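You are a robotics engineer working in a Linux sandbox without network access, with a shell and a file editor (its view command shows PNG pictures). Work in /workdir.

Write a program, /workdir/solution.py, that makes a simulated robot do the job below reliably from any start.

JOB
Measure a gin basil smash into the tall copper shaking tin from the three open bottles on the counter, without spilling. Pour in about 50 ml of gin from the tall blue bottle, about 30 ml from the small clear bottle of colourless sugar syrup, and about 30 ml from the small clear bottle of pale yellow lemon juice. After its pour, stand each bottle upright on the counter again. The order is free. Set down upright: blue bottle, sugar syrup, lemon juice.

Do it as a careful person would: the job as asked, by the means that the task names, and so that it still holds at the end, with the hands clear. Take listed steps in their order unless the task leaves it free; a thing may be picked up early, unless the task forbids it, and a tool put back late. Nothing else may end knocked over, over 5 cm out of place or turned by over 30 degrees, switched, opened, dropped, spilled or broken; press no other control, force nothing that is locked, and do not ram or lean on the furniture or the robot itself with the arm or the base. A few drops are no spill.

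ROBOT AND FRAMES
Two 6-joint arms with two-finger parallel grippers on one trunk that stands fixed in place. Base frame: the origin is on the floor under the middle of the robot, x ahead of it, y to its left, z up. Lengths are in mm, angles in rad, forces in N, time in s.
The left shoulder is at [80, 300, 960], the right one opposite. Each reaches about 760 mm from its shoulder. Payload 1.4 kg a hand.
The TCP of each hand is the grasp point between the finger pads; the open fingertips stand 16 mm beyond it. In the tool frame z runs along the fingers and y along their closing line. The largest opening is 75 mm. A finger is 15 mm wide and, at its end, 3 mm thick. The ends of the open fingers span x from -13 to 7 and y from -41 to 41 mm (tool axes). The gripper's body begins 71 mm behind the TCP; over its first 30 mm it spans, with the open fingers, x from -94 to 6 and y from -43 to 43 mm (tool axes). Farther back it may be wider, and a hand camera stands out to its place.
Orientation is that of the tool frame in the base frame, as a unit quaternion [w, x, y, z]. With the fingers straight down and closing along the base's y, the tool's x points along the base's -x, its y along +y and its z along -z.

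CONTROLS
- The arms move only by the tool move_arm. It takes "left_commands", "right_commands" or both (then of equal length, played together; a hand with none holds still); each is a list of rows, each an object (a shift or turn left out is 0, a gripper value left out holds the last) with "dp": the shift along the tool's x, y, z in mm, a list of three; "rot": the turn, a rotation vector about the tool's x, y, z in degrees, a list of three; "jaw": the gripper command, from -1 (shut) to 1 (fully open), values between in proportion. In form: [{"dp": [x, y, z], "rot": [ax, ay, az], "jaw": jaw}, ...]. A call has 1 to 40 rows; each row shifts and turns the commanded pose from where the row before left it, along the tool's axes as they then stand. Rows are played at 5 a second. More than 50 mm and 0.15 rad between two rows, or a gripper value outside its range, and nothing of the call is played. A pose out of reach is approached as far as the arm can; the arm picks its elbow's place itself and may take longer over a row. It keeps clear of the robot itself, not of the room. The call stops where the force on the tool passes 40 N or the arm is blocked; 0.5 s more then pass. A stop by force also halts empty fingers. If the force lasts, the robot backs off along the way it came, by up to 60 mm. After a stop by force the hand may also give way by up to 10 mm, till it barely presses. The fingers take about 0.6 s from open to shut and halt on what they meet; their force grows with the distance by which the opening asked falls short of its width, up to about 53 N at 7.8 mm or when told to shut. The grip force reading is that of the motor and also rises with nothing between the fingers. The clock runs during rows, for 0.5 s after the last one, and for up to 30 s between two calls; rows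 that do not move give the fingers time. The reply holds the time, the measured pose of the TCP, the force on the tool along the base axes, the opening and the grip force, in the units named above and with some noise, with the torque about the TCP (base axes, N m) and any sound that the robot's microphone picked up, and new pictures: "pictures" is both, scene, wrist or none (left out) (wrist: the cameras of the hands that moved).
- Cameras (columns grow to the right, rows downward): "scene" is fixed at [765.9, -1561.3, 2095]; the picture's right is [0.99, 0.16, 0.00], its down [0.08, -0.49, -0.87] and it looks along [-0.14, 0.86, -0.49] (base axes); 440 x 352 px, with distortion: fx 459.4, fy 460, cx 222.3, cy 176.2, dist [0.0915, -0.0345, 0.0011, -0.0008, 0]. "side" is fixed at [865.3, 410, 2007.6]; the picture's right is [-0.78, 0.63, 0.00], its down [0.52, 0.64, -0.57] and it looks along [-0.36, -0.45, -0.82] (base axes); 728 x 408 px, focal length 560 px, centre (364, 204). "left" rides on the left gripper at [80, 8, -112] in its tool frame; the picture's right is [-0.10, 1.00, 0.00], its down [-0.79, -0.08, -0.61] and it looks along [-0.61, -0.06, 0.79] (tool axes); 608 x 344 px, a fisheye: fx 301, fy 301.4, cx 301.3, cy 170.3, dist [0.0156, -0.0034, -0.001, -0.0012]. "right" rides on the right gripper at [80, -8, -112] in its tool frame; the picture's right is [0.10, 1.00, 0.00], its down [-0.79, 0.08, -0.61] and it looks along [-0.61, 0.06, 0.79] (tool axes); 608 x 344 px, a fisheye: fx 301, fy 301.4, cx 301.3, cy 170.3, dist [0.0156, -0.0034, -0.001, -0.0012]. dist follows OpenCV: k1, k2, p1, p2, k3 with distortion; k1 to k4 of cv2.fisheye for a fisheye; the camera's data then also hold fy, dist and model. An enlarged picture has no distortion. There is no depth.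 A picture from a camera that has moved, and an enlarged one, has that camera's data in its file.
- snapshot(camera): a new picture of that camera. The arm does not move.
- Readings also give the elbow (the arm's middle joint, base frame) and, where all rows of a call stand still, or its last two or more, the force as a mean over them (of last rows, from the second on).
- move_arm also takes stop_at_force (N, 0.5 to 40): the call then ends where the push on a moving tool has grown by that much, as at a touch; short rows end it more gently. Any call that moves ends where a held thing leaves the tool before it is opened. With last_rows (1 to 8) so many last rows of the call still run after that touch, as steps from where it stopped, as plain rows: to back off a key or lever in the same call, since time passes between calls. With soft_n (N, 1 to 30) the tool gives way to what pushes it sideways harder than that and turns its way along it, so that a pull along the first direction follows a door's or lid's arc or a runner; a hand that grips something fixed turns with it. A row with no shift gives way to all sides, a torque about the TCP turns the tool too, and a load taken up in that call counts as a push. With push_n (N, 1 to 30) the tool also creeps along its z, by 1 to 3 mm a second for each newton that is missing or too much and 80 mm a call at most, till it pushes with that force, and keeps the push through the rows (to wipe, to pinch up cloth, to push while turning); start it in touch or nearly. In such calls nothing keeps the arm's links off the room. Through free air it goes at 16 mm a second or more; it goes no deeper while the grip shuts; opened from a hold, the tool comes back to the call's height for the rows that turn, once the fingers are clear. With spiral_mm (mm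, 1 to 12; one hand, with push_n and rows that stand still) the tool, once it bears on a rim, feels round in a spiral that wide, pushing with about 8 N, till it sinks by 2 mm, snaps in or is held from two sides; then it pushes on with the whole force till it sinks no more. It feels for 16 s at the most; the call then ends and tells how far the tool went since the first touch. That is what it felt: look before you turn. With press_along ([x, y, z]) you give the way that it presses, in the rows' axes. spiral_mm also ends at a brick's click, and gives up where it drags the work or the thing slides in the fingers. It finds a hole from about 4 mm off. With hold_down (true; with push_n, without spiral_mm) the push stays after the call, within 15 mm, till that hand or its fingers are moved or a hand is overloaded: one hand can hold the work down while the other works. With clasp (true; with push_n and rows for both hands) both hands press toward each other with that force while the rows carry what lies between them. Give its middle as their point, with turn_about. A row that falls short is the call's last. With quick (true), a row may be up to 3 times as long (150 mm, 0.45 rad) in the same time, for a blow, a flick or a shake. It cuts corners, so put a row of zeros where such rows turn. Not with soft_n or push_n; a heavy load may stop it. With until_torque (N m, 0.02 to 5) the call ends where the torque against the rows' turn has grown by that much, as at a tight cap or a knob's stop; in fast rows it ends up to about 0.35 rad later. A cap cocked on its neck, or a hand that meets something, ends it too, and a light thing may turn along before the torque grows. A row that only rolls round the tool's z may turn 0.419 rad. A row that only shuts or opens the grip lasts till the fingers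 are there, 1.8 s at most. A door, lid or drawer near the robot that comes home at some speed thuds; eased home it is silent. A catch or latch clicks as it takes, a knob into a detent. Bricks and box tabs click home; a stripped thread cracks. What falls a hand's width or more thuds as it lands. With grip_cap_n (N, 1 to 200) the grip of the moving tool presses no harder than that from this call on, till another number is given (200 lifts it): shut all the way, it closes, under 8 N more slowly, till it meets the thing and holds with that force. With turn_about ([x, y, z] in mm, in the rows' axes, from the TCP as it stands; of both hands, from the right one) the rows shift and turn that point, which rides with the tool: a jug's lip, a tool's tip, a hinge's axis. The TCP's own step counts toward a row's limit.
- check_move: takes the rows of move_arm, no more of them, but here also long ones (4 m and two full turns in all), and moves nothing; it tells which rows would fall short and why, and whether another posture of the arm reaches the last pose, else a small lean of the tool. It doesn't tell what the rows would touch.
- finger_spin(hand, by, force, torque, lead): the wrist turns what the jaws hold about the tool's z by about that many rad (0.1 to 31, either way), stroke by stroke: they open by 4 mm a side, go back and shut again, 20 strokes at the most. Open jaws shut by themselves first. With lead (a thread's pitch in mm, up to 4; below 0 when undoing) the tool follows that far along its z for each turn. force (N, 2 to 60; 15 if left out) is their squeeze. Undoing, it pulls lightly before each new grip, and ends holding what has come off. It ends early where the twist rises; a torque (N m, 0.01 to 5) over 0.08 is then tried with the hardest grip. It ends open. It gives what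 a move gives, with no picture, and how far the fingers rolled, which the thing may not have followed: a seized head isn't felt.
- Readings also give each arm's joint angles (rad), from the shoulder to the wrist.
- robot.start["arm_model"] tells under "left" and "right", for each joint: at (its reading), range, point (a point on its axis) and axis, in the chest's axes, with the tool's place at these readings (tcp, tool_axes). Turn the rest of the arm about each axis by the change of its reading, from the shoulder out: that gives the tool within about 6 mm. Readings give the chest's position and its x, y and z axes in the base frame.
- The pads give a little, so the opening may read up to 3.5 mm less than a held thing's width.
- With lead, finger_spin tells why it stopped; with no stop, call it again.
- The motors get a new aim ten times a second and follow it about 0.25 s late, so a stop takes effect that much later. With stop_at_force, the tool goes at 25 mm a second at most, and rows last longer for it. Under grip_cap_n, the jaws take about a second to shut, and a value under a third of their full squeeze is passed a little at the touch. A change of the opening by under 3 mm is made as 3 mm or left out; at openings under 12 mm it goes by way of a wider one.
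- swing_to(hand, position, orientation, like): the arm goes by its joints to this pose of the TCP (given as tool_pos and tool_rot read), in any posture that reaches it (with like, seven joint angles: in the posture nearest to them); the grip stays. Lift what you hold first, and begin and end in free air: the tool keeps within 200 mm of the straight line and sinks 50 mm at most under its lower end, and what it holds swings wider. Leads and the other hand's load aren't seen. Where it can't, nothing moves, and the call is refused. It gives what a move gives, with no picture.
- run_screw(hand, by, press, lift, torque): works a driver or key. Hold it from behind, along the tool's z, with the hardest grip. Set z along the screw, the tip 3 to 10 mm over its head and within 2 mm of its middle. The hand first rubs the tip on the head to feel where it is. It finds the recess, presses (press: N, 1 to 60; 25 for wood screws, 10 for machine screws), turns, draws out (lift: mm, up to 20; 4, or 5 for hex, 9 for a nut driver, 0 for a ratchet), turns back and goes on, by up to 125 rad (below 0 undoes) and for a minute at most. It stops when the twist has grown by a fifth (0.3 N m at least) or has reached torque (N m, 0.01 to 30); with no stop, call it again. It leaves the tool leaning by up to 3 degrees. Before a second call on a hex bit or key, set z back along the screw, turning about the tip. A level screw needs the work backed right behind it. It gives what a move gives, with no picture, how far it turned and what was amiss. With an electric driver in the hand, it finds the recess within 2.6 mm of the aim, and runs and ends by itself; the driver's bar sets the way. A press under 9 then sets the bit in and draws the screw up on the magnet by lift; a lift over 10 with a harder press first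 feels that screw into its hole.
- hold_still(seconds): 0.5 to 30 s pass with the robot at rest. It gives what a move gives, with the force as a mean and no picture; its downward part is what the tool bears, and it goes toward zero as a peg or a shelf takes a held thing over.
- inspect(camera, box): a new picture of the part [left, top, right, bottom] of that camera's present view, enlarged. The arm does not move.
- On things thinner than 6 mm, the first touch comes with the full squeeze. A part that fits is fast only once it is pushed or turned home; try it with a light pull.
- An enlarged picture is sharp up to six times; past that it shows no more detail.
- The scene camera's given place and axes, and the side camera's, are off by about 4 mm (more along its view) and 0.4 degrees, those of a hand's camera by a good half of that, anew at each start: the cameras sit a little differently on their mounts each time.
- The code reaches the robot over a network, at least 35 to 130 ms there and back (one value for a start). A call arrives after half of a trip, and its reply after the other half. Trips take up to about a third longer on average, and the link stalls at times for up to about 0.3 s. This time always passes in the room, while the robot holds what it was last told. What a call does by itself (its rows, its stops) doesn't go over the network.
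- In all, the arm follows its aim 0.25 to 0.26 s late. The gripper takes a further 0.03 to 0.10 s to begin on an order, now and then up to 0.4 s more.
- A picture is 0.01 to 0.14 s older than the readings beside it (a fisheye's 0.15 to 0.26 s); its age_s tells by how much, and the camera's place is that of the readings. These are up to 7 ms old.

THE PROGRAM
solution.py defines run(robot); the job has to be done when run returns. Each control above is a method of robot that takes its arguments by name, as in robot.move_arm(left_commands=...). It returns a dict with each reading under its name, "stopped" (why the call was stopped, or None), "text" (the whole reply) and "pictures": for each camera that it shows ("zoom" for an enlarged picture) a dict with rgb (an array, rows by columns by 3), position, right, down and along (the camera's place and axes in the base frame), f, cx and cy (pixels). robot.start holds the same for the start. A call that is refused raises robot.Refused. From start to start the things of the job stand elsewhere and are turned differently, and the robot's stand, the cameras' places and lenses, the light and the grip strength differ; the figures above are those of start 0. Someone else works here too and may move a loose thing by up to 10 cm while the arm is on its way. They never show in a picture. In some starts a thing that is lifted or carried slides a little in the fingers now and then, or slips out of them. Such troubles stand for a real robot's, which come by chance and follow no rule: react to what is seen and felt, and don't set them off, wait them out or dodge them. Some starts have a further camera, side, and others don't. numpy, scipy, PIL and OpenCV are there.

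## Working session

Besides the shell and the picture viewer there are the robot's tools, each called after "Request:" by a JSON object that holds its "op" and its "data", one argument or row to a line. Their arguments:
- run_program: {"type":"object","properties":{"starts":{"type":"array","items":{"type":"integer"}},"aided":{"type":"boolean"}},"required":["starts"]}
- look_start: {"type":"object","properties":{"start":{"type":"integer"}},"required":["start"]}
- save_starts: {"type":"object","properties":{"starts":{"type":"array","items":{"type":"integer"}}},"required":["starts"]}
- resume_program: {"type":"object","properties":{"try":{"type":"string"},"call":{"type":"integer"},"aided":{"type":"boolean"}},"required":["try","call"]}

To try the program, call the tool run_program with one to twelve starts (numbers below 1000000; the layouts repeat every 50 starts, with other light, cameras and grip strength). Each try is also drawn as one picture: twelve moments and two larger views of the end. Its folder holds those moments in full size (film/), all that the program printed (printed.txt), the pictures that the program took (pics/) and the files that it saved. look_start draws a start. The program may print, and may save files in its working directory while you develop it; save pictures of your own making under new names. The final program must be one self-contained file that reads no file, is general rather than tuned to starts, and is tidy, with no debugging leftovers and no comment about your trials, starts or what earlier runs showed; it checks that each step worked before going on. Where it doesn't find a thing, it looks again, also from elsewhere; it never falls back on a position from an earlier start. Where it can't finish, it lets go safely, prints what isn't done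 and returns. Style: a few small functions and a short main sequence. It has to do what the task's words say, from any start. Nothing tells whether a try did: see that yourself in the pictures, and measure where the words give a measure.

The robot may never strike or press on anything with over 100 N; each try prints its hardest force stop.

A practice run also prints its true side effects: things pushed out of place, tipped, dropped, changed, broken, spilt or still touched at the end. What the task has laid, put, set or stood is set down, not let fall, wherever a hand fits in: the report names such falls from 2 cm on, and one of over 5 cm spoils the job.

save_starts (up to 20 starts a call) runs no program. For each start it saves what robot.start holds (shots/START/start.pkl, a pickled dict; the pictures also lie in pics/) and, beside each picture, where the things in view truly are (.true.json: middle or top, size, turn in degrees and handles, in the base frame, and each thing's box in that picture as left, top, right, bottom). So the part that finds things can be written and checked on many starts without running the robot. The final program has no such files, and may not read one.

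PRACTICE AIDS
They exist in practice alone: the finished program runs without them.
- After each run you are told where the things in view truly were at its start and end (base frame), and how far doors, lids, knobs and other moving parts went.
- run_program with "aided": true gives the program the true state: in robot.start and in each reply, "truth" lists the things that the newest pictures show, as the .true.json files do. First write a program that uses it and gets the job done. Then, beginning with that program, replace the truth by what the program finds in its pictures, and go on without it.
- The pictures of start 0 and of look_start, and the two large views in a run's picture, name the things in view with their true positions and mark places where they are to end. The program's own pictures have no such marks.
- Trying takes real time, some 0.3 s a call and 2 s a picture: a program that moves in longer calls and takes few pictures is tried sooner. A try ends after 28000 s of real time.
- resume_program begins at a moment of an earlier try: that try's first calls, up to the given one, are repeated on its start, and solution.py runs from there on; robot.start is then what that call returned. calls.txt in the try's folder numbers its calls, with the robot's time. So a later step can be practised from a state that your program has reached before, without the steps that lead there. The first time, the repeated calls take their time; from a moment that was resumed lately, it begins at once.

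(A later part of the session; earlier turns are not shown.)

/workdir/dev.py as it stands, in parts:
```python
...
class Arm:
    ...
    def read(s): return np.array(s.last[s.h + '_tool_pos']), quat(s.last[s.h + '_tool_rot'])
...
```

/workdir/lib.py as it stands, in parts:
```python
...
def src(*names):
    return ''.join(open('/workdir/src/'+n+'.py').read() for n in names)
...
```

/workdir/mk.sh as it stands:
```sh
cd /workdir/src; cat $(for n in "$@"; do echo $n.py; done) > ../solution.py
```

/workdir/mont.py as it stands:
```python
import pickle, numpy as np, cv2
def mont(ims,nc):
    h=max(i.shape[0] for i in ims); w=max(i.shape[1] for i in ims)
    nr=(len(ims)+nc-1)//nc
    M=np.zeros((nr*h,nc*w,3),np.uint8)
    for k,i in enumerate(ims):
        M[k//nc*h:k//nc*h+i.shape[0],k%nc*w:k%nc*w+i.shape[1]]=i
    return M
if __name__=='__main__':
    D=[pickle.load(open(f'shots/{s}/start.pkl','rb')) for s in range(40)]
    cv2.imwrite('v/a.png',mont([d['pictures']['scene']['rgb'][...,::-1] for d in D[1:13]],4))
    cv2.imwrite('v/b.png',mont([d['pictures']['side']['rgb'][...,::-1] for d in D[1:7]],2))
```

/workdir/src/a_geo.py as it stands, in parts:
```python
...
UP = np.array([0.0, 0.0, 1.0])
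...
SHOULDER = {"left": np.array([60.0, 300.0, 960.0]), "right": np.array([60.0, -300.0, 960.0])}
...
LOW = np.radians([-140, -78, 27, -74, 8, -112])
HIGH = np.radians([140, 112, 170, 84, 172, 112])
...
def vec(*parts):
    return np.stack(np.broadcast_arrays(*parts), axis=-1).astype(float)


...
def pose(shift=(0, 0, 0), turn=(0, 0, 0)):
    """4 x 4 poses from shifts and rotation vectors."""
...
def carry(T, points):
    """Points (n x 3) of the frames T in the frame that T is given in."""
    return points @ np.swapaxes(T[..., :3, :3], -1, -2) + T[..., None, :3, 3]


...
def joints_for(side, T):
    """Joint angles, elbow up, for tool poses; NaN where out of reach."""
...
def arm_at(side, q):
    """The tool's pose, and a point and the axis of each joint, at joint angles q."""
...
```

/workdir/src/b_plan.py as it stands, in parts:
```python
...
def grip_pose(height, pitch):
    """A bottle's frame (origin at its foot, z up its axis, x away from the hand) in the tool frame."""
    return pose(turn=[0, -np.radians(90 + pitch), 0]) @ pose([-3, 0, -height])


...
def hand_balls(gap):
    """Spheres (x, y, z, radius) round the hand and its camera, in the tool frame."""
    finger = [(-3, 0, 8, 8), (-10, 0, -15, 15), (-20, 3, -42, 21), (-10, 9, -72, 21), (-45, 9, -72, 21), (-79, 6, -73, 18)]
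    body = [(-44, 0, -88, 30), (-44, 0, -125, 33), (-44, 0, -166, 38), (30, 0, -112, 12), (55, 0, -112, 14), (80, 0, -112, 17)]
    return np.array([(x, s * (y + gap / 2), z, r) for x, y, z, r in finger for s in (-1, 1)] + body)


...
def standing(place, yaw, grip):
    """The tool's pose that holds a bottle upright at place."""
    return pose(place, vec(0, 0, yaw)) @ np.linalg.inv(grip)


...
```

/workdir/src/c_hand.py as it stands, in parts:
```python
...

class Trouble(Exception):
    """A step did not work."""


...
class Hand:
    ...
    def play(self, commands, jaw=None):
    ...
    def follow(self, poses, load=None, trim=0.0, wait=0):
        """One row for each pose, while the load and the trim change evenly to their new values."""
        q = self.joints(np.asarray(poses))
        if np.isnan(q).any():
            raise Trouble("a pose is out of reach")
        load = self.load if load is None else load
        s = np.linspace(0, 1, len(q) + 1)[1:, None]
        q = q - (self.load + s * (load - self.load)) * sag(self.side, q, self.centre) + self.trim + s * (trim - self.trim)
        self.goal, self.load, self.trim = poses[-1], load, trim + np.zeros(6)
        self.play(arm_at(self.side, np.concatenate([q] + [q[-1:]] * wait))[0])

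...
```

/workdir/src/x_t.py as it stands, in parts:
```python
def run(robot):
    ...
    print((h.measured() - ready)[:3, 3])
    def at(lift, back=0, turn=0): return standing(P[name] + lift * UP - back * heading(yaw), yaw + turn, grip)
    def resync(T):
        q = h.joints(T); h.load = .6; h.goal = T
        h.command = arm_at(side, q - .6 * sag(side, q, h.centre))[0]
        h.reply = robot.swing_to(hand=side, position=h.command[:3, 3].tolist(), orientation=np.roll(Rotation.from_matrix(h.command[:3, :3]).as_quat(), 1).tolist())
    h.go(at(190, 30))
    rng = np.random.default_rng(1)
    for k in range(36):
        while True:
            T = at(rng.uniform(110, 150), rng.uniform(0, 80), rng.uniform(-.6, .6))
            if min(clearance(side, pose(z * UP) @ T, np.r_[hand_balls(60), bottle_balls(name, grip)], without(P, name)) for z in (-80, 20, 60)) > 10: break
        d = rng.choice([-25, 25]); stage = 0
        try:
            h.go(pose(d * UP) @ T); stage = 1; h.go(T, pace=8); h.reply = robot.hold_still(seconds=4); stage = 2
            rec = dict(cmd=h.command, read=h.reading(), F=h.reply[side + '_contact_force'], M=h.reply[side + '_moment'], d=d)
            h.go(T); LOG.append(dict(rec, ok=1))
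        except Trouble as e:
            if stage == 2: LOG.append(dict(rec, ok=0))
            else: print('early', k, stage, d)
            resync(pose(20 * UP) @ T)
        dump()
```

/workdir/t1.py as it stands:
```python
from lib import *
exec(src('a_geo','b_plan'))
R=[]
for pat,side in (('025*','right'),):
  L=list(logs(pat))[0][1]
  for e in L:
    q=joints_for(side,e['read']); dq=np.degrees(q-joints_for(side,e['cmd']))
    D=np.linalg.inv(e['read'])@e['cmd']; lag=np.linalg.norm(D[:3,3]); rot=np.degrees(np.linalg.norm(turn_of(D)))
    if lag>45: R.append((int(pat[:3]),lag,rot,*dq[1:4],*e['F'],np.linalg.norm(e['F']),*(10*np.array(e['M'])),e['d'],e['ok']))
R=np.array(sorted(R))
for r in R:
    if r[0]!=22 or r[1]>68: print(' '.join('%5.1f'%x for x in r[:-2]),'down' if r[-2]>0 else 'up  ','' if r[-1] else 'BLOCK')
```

```bash
cd /workdir && python3 t1.py
```

```text
 25.0  54.4  10.0   1.2   2.8   5.9  -1.9  -4.3  -8.1   9.4   1.1  -1.2   0.3 up   
 25.0  54.6  10.0   1.4   2.3   6.2  -4.3  -3.4 -10.2  11.6   1.4  -0.8   0.2 up   
 25.0  55.0   9.9   1.6   2.6   5.4  -3.8  -2.3  -9.7  10.7   1.4  -0.6  -0.7 up   
 25.0  56.1  10.2   1.5   2.2   6.4  -3.7  -5.1  -9.8  11.7   1.0  -1.0   0.3 up   
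 25.0  56.9  10.2   1.5   2.3   6.3  -2.6  -4.0  -8.5   9.7   0.9  -1.3   0.6 up   
 25.0  58.4  11.1   3.1   0.8   7.1   4.1   2.4  -3.8   6.1   0.2   0.2  -0.1 down 
 25.0  59.1  10.2   1.0   3.3   5.8  -3.2  -4.8  -9.3  10.9   1.2  -1.6   0.0 up   
 25.0  59.4  10.2   1.6   2.9   5.6  -2.9  -4.2  -9.0  10.3   1.2  -0.9   0.1 up   
 25.0  59.9  10.6   1.7   2.6   6.2  -3.1  -2.0  -9.3  10.0   1.6  -1.1   0.0 up   
 25.0  60.8  10.4   1.7   2.5   6.1  -3.2  -4.9  -9.5  11.2   1.2  -1.5   0.1 up   
 25.0  61.7  10.5   2.2   2.5   5.9  -1.1  -2.1  -7.9   8.2   1.3  -1.3   0.3 up   
 25.0  61.8  10.5   1.8   2.7   5.8  -2.2  -1.6  -8.5   8.9   1.6  -1.1  -0.8 up   
 25.0  62.3  11.4   3.0   1.6   6.7   4.4   3.8  -2.3   6.3  -0.4  -0.2   0.7 down 
 25.0  62.5  11.5   2.9   1.5   7.0   2.9   4.5  -2.7   6.0  -0.3  -0.3   0.3 down 
 25.0  65.2  11.6   3.1   0.9   7.5   2.4   5.2  -3.2   6.6  -0.3  -0.3  -0.4 down 
 25.0  65.3  11.3   3.1   1.7   6.6   3.4   5.1  -2.1   6.5  -0.2  -0.2  -0.4 down 
 25.0  65.5  11.8   2.8   2.1   6.5   4.5   5.6  -1.5   7.3  -0.8   0.2   0.5 down 
 25.0  65.7  12.0   3.2   1.2   7.4   4.5   3.8  -3.0   6.6  -0.6  -0.2   0.2 down 
 25.0  66.2  11.0   2.4   2.4   6.2   0.1  -2.7  -9.2   9.6   1.5  -1.7   0.4 up   
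 25.0  66.3  11.9   3.0   1.5   7.2   4.5   3.5  -2.7   6.3   0.3   0.6  -0.1 down 
 25.0  66.4  11.1   2.4   2.7   6.0  -1.3  -1.5  -9.7   9.9   1.5  -1.1  -0.2 up   
 25.0  66.6  10.9   2.6   2.6   5.7   0.1  -0.7  -7.9   7.9   1.1  -1.0  -0.2 up   
 25.0  66.9  12.1   3.6   1.1   7.3   6.0   5.2  -1.8   8.1   0.4   0.3  -0.3 down 
 25.0  67.8  11.9   2.6   2.0   7.3   4.6   4.0  -2.4   6.6   0.0   0.0  -0.3 down 
 25.0  68.2  12.0   3.0   1.6   7.3   4.0   3.9  -2.4   6.1   0.3   0.2  -0.8 down 
 25.0  68.9  12.4   3.2   1.0   8.3   3.7   4.3  -2.8   6.3   0.3  -0.3   0.0 down 
 25.0  70.6  12.2   3.5   0.8   7.8   4.0   4.2  -3.0   6.5   0.2   0.0  -0.4 down BLOCK
 25.0  71.7  12.5   2.9   1.8   7.7   3.7   4.2  -2.2   6.0  -0.4   0.3   0.2 down 
 25.0  72.8  12.6   3.5   1.1   8.1   3.2   4.6  -2.6   6.2   0.0   0.1  -0.5 down 
 25.0  73.2  12.5   3.1   1.8   7.6   4.9   4.8  -1.9   7.1  -0.2   0.0  -0.2 down 
 25.0  73.5  12.8   3.6   0.8   8.4   4.7   4.2  -2.5   6.8  -0.1   0.1  -0.2 down BLOCK
 25.0  75.2  12.7   3.3   1.4   8.0   4.2   5.4  -2.1   7.2   0.0   0.0  -0.6 down 
 25.0  78.7  13.0   3.4   1.9   7.7   5.4   5.1  -2.3   7.8  -0.4   0.1   0.4 down BLOCK
```

```bash
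cd /workdir && python3 - <<'E'
s=open('src/c_hand.py').read()
s=s.replace('''        self.play(arm_at(self.side, np.concatenate([q] + [q[-1:]] * wait))[0])''','''        if load > HEAVY:
            q = np.concatenate([q - s * NOD, q[-1:] - np.array([[1], [1], [0.5], [0]]) * NOD])
        self.play(arm_at(self.side, np.concatenate([q] + [q[-1:]] * wait))[0])''')
s=s.replace('''class Trouble''','''# A heavy load comes to rest from above in each joint: their friction then helps to carry it, instead of adding to it.
HEAVY, NOD = 0.45, np.array([0, 0.03, 0.03, 0.045, 0, 0])


class Trouble''')
open('src/c_hand.py','w').write(s)
s=open('src/x_t.py').read()
s=s.replace("rng.uniform(-.6, .6)","rng.uniform(-.15, .15)").replace("range(36)","range(20)").replace("seconds=4","seconds=1")
open('src/x_t.py','w').write(s)
E
sh mk.sh a_geo b_plan c_hand d_cam e_fit x_dev x_t;  sed -i "s/025/026/" t1.py
```

```text
(no output)
```

Request:
{"op": "resume_program", "data": {
  "try": "015_start7",
  "call": 17
}}

```text
start 7: the program ran to its end; ended at 188 s after 81 calls; force stops 0; side effects: gin f8 is still touched; picture: runs/026_start7/film.png
truly, at the start (base frame, mm): gin bottle middle [479.0, 122.0, 1080.0], turned -92.0 degrees; copper tin middle [608.0, 32.0, 1028.0], turned 84.0 degrees; mixing counter top [740.0, -450.0, 940.0], turned -90.0 degrees; sugar syrup bottle middle [514.0, -119.0, 1038.0], turned 84.0 degrees; lemon juice bottle middle [657.0, 150.0, 1038.0], turned -2.0 degrees; spring strainer middle [500.0, -802.0, 950.0], turned -90.0 degrees
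truly, at the end (base frame, mm): gin bottle middle [427.0, 66.0, 1225.0], turned -102.0 degrees; copper tin middle [608.0, 32.0, 1028.0], turned 84.0 degrees; mixing counter top [740.0, -450.0, 940.0], turned -90.0 degrees; sugar syrup bottle middle [514.0, -119.0, 1038.0], turned 84.0 degrees; lemon juice bottle middle [657.0, 150.0, 1038.0], turned -2.0 degrees; mixing glass middle [840.0, 75.0, 1014.0], turned -90.0 degrees
[-0.8  1.6  6.1]
early 1 1 25
```

```bash
cd /workdir && python3 t1.py
```

```text
 26.0  48.3   9.3   1.2   1.2   6.9  -0.5  -0.9  -3.9   4.0   1.3  -0.8  -0.5 up   
 26.0  48.5   9.3   0.9   1.7   6.7  -0.4  -1.3  -4.2   4.4   1.0  -1.0  -0.3 up   
 26.0  48.8   9.3   1.2   1.4   6.7  -0.6  -0.1  -3.1   3.2   1.0  -0.9   0.1 down 
 26.0  51.1   9.5   1.2   1.8   6.6  -0.5  -0.2  -4.9   4.9   1.3  -0.7  -0.1 up   
 26.0  51.1   9.6   1.4   1.3   6.8   0.0  -0.6  -5.8   5.8   1.4  -1.5   0.0 down 
 26.0  51.7   9.2   0.9   2.4   5.9  -1.1  -0.4  -4.6   4.7   1.1  -1.6  -0.4 up   
 26.0  51.8   9.8   1.7   1.0   7.0  -0.2  -0.8  -5.2   5.3   0.8  -1.1   0.4 down 
 26.0  52.4   9.7   1.7   1.2   6.8   0.0  -0.2  -4.2   4.2   1.0  -1.1   0.2 up   
 26.0  52.6   9.6   1.0   2.1   6.5  -0.7  -0.2  -4.6   4.7   0.8  -1.1   0.3 up   
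 26.0  53.1   9.7   1.8   1.2   6.8   0.6   0.5  -3.6   3.7   1.3  -0.8   0.3 down 
 26.0  53.3  10.0   1.6   1.1   7.2   0.4   0.7  -4.2   4.3   1.2  -0.9   0.1 down 
 26.0  53.7   9.4   1.2   2.1   6.1   0.0   0.8  -3.8   3.9   1.3  -1.2  -0.5 down 
 26.0  54.2   9.9   1.5   1.6   6.7  -0.3   0.5  -3.4   3.4   0.9  -0.8   0.3 down 
 26.0  54.5   9.5   1.6   1.9   6.0   0.6   0.0  -3.3   3.4   1.0  -1.0   0.2 down 
 26.0  55.0   9.8   1.5   1.7   6.5   0.6   0.2  -4.4   4.4   0.7  -0.5   0.2 up   
 26.0  55.2  10.2   2.0   0.9   7.3  -0.7   0.1  -5.0   5.0   1.2  -0.7  -0.1 down 
 26.0  57.3  10.3   1.5   2.0   6.7  -2.3  -3.3  -7.4   8.4   1.2  -0.9   0.1 down 
 26.0  58.8  10.5   1.1   2.7   6.6  -0.4  -1.1  -7.2   7.3   0.4  -0.9   0.3 down 
 26.0  58.9  10.0   1.8   1.9   6.3   0.6   1.1  -3.6   3.8   0.7  -1.4  -0.3 down 
```

```bash
cd /workdir && python3 - <<'E'
s=open('src/c_hand.py').read()
s=s.replace('''        if load > HEAVY:
            q = np.concatenate([q - s * NOD, q[-1:] - np.array([[1], [1], [0.5], [0]]) * NOD])
''','')
s=s.replace('''# A heavy load comes to rest from above in each joint: their friction then helps to carry it, instead of adding to it.
HEAVY, NOD = 0.45, np.array([0, 0.03, 0.03, 0.045, 0, 0])


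''','')
open('src/c_hand.py','w').write(s)
E
cat > t2.py <<'E'
from lib import *
exec(src('a_geo','b_plan'))
for h,ph in((68,19),(68,15),(80,12),(90,8),(98,5),(98,19),(165,10),(165,0),(165,-8)):
    g=grip_pose(h,ph); r=np.arange(600,860.)
    T=standing(SHOULDER['left']*[1,1,0]+vec(r,0,940),0*r,g); q=joints_for('left',T); ok=np.all((q>LOW)&(q<HIGH),axis=1)
    T2=pose(25*UP)@T; q2=joints_for('left',T2); ok&=np.all((q2>LOW)&(q2<HIGH),axis=1)
    b=hand_balls(75); low=(carry(T[0],b[:,:3])[:,2]-b[:,3]).min()-940
    i=np.nonzero(ok)[0][-1]; print(h,ph,r[i],np.degrees(q[i]),'low',low.round(), 'nan from',r[np.isnan(q).any(axis=1)][:1])
d=pickle.load(open('shots/0/start.pkl','rb')); print([np.degrees(j['range']) for j in d['arm_model']['left']['joints']] if 'joints' in d['arm_model']['left'] else d['arm_model']['left'])
E
python3 t2.py; cat t_plan.py lay.py; grep -h "note" runs/01[01]*/printed.txt runs/009*/printed.txt | sort | uniq | head
```

```text
68 19 705.0 [ 0.  58.2 38.9 11.8 90.  -0. ] low 12.0 nan from [719.]
68 15 718.0 [ 0.  60.1 38.8  6.1 90.  -0. ] low 3.0 nan from [731.]
80 12 723.0 [ 0.  60.  38.9  3.1 90.  -0. ] low 8.0 nan from [736.]
90 8 731.0 [ 0.  60.8 38.7 -1.6 90.  -0. ] low 9.0 nan from [744.]
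98 5 737.0 [ 0.  61.9 37.7 -4.6 90.  -0. ] low 11.0 nan from [749.]
98 19 691.0 [ 0.  53.5 41.  14.5 90.  -0. ] low 42.0 nan from [707.]
165 10 690.0 [ 0.  48.5 42.6  8.9 90.  -0. ] low 89.0 nan from [709.]
165 0 723.0 [ 0.  55.  40.2 -5.2 90.  -0. ] low 68.0 nan from [738.]
165 -8 741.0 [  0.   60.   38.4 -16.5  90.   -0. ] low 53.0 nan from [754.]
{'at': [-0.00506, 0.0836, 0.0, 1.52507, 1.52716, 1.56399, -0.00454], 'range': [[-2.58309, 3.01942], [-1.53589, 2.05949], [0.0, 0.0], [0.03491, 3.05433], [-1.53589, 1.53589], [0.03491, 3.10669], [-2.05949, 2.05949]], 'point': [[60.0, 300.0, -40.9], [80.0, 300.1, 0.0], [80.0, 300.1, 0.0], [102.1, 300.2, 263.1], [349.2, 301.5, 313.8], [389.1, 301.7, 240.0], [349.8, 301.3, 204.5]], 'axis': [[0.0, 0.0, -1.0], [-0.0051, 1.0, 0.0], [0.0, 0.0, 0.0], [-0.0051, 1.0, 0.0], [-0.0051, 1.0, 0.0], [1.0, 0.0051, 0.0057], [-0.0057, 0.0068, 1.0]], 'slides': [False, False, False, False, False, False, False], 'tcp': [306.5, 300.3, 73.2], 'tool_axes': [[-1.0, -0.0005, -0.0057], [-0.0005, 1.0, -0.0068], [0.0057, -0.0068, -1.0]]}
exec(open('src/a_geo.py').read()+open('src/b_plan.py').read())
from lay import *
import dev,time
T=pose([550,200,1050.]);T[:3,:3]=dev.tool(-20,17,40)
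q=joints_for('left',T);print(q,dev.ik('left',T[:3,3],T[:3,:3]),np.abs(arm_at('left',q)[0]-T).max())
print(standing(np.array([500,0,940.]),0.,GRIP['syrup']),dev.tool(0,19))
t=time.time()
for s in range(40):
    P=layout(s); o=f'{s:2d} '
    for n in DOSE:
        o+=n[0].upper()+': '
        for h in ('left','right'):
            y,r=plan_reach(h,n,P,GRIP[n]); (lip,yaw,tw),rd,rp=plan_pour(h,n,P,GRIP[n])
            r2=plan_pour(h,n,{'tin':P['tin']},GRIP[n])[2]
            f=lambda x:'  -' if x<-500 else f'{min(x,99):3.0f}'
            o+=f'{h[0]} {f(r)} {f(rp)} {f(r2)} '+(f'(h{lip[2]-1115:.0f} w{np.degrees(tw-yaw):4.0f}) ' if rp>0 else ' '*12)
    print(o)
print(time.time()-t)
import json, glob, numpy as np
NAMES={'gin':'gin bottle','syrup':'sugar syrup bottle','lemon':'lemon juice bottle','tin':'copper tin'}
def layout(s):
    T={}
    for f in glob.glob(f'/workdir/shots/{s}/pics/*.true.json'):
        for t in json.load(open(f))['things']: T[t['name']]=t
    return {k:np.array(T[n]['centre'][:2]+[940.]) for k,n in NAMES.items()}
```

```bash
cd /workdir && grep -h "near\|look\|closed\|lifted\|down" runs/015_start7/printed.txt runs/015_start3/printed.txt | cut -c1-150; grep -h -i "left the\|slip\|leaves" -r runs/*/printed.txt | cut -c1-400 | head -5
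```

```text
look gin right 0.43 [ 3.1 13.2  0. ] [0.4 3.2] -4.068571620905004
near 0.24 [-4.8 -0.9 66.2] [-0.8  0.2 -0. ]
closed t 24.4 lag [ 1.4 -1.3  0. ] true-model centre [-2.7 -7.  -0.5] tilt true 0 model 0.1 gap 63.1
lifted t 26.9 lag [  0.5   0.4 -10.4] true-model centre [-2.1 -8.  -5.2] tilt true 1 model 0.6 gap 63.1
down t 128.3 lag [-1.   1.6  2.1] true-model centre [ -6.1 -10.2  -2.6] tilt true 0 model 0.8 gap 59.1
look gin right 0.44 [-3.1  1.   0. ] [0.5 2.1] -7.368903656043926
look syrup right 0.62 [1.2 6.2 0. ] [0.7 0.7] -9.78329117200974
near 0.46 [-0.5 -1.  69.1] [ 0.  -0.5  0. ]
closed t 157.1 lag [-0.6  0.2  0.4] true-model centre [-1.3 -3.2  0.1] tilt true 0 model 0.3 gap 53.7
lifted t 159.4 lag [ -1.7   0.6 -14.9] true-model centre [-2.6 -2.9 -2.7] tilt true 3 model 2.0 gap 53.7
down t 255.3 lag [ 1.8  0.8 19.2] true-model centre [ -2.5  -2.1 -16.5] tilt true 7 model 2.6 gap 53.3
look syrup right 0.6 [14.8  9.   0. ] [0.6 0.7] -9.570496590839753
look gin left 0.39 [-3.6 -8.3  0. ] [-2.4  3.5] -16.285467383595687
near 0.26 [-4.4 -0.5 71.6] [-0.7  0.2  0. ]
closed t 23.8 lag [ 0.7 -0.9  0. ] true-model centre [ 6.5  6.4 -0.5] tilt true 0 model 0.2 gap 60.0
lifted t 26.0 lag [ 1.2 -1.2 -7.8] true-model centre [ 4.7  5.2 -3.7] tilt true 1 model 0.6 gap 60.0
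   note 15.7 ['stopped in row 11 (left hand): the held thing left the tool; the commanded pose is now the measured one']
STOPPED stopped in row 11 (left hand): the held thing left the tool; the commanded pose is now the measured one
   note 20.7 ['stopped in row 1 (left hand): the held thing left the tool; the commanded pose is now the measured one']
STOPPED stopped in row 1 (left hand): the held thing left the tool; the commanded pose is now the measured one
```

```bash
cd /workdir && python3 - <<'E'
import json,glob
for s in (0,3,7):
  T={}
  for f in glob.glob(f'shots/{s}/pics/*.true.json'):
    for t in json.load(open(f))['things']: T[t['name']]=t
  print([(k,T[k].get('size')) for k in T if 'bottle' in k or 'tin' in k])
E
cat t4.py | head -40
```

```text
[('gin bottle', [65.0, 65.0, 281.0]), ('copper tin', [88.0, 84.0, 175.0]), ('sugar syrup bottle', [58.0, 58.0, 197.0]), ('lemon juice bottle', [58.0, 58.0, 197.0])]
[('gin bottle', [65.0, 65.0, 281.0]), ('copper tin', [88.0, 84.0, 175.0]), ('sugar syrup bottle', [58.0, 58.0, 197.0]), ('lemon juice bottle', [58.0, 58.0, 197.0])]
[('gin bottle', [65.0, 65.0, 281.0]), ('copper tin', [88.0, 84.0, 175.0]), ('sugar syrup bottle', [58.0, 58.0, 197.0]), ('lemon juice bottle', [58.0, 58.0, 197.0])]
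from lib import *
from scipy.optimize import least_squares
from scipy.ndimage import map_coordinates
exec(src('a_geo','b_plan','c_hand','d_cam','e_fit')); G=globals()
name=sys.argv[1]
top=SHAPE[name][-1,1]; S=SHAPE[name]
x=np.array([S[0,0],S[2,0],S[2,1],S[3,0],S[3,1],S[4,0],BORE[name][1]])
def mk(x):
    SHAPE[name]=np.array([(x[0],0),(x[1],5),(x[1],x[2]),(x[3],x[4]),(x[5],top)]); BORE[name]=(BORE[name][0],x[6])
E=[]
for n,l in logs('014*'):
    for e in l:
        if e['tag'] in('pre','tin') and (e['name']==name or name=='gin'):
            T0=truepose(G,e,name); px=project(e['pic'],carry(T0,vec(0,0,np.array([0,top]))))
            if (px>10).all() and (px<598).all() or name=='gin'==e['name']: E.append((e,T0))
E=E[:14]
maps=[edge_maps(e['pic'],7) for e,T0 in E]
def pts(e,T):
    u,t=trace(e['pic'],name,T[None]); return u[0],t[0]
for outer in range(2):
  Ts=[fit_standing(e['pic'],name,T0[:3,3],14,maps=m)[0] for (e,T0),m in zip(E,maps)]
  for it in range(3):
    obs=[]
    for (e,T0),m,T in zip(E,maps,Ts):
        u,t=pts(e,T); nrm=np.c_[-t[:,1],t[:,0]]; k=np.rint(np.arctan2(t[:,1],t[:,0])*16/np.pi).astype(int)%16
        z=e['pic']['f']/np.linalg.norm(T[:3,3]-e['pic']['position'])
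        s=np.linspace(-1,1,31)*z*1.3; q=u[:,None]+s[None,:,None]*nrm[:,None]
        v=map_coordinates(m,[k[:,None]+0*q[...,0],q[...,1],q[...,0]],order=1); b=v.argmax(1)
        w=(v.max(1)>.35)&(b>0)&(b<30); obs.append((u+s[b,None]*nrm,nrm,w/z))
    def res(y):
        out=[]; mk(y[:7])
        for i,((e,T0),T,(q,nrm,w)) in enumerate(zip(E,Ts,obs)):
            p=y[7+5*i:12+5*i]; T=T@pose(p[:3],[p[3]/100,p[4]/100,0]); out.append(dot(pts(e,T)[0]-q,nrm)*w)
            a,b=(carry(np.linalg.inv(M),np.array([e['pic']['position']]))[0] for M in (T,T0))
            out.append([(np.hypot(*a[:2])-np.hypot(*b[:2]))/20,(a[2]-b[2])/15]); out.append(p*1e-3)
        return np.concatenate(out+[(y[:7]-x)*[1,.1,.05,.1,.05,.1,.1]])
    y=least_squares(res,np.r_[x,np.zeros(5*len(E))],loss='soft_l1',f_scale=.25,max_nfev=6).x
    x=y[:7]; mk(x); Ts=[T@pose(y[7+5*i:10+5*i],[y[10+5*i]/100,y[11+5*i]/100,0]) for i,T in enumerate(Ts)]
  print(name,np.round(x,2).tolist())
for (e,T0),T,m in zip(E,Ts,maps):
```

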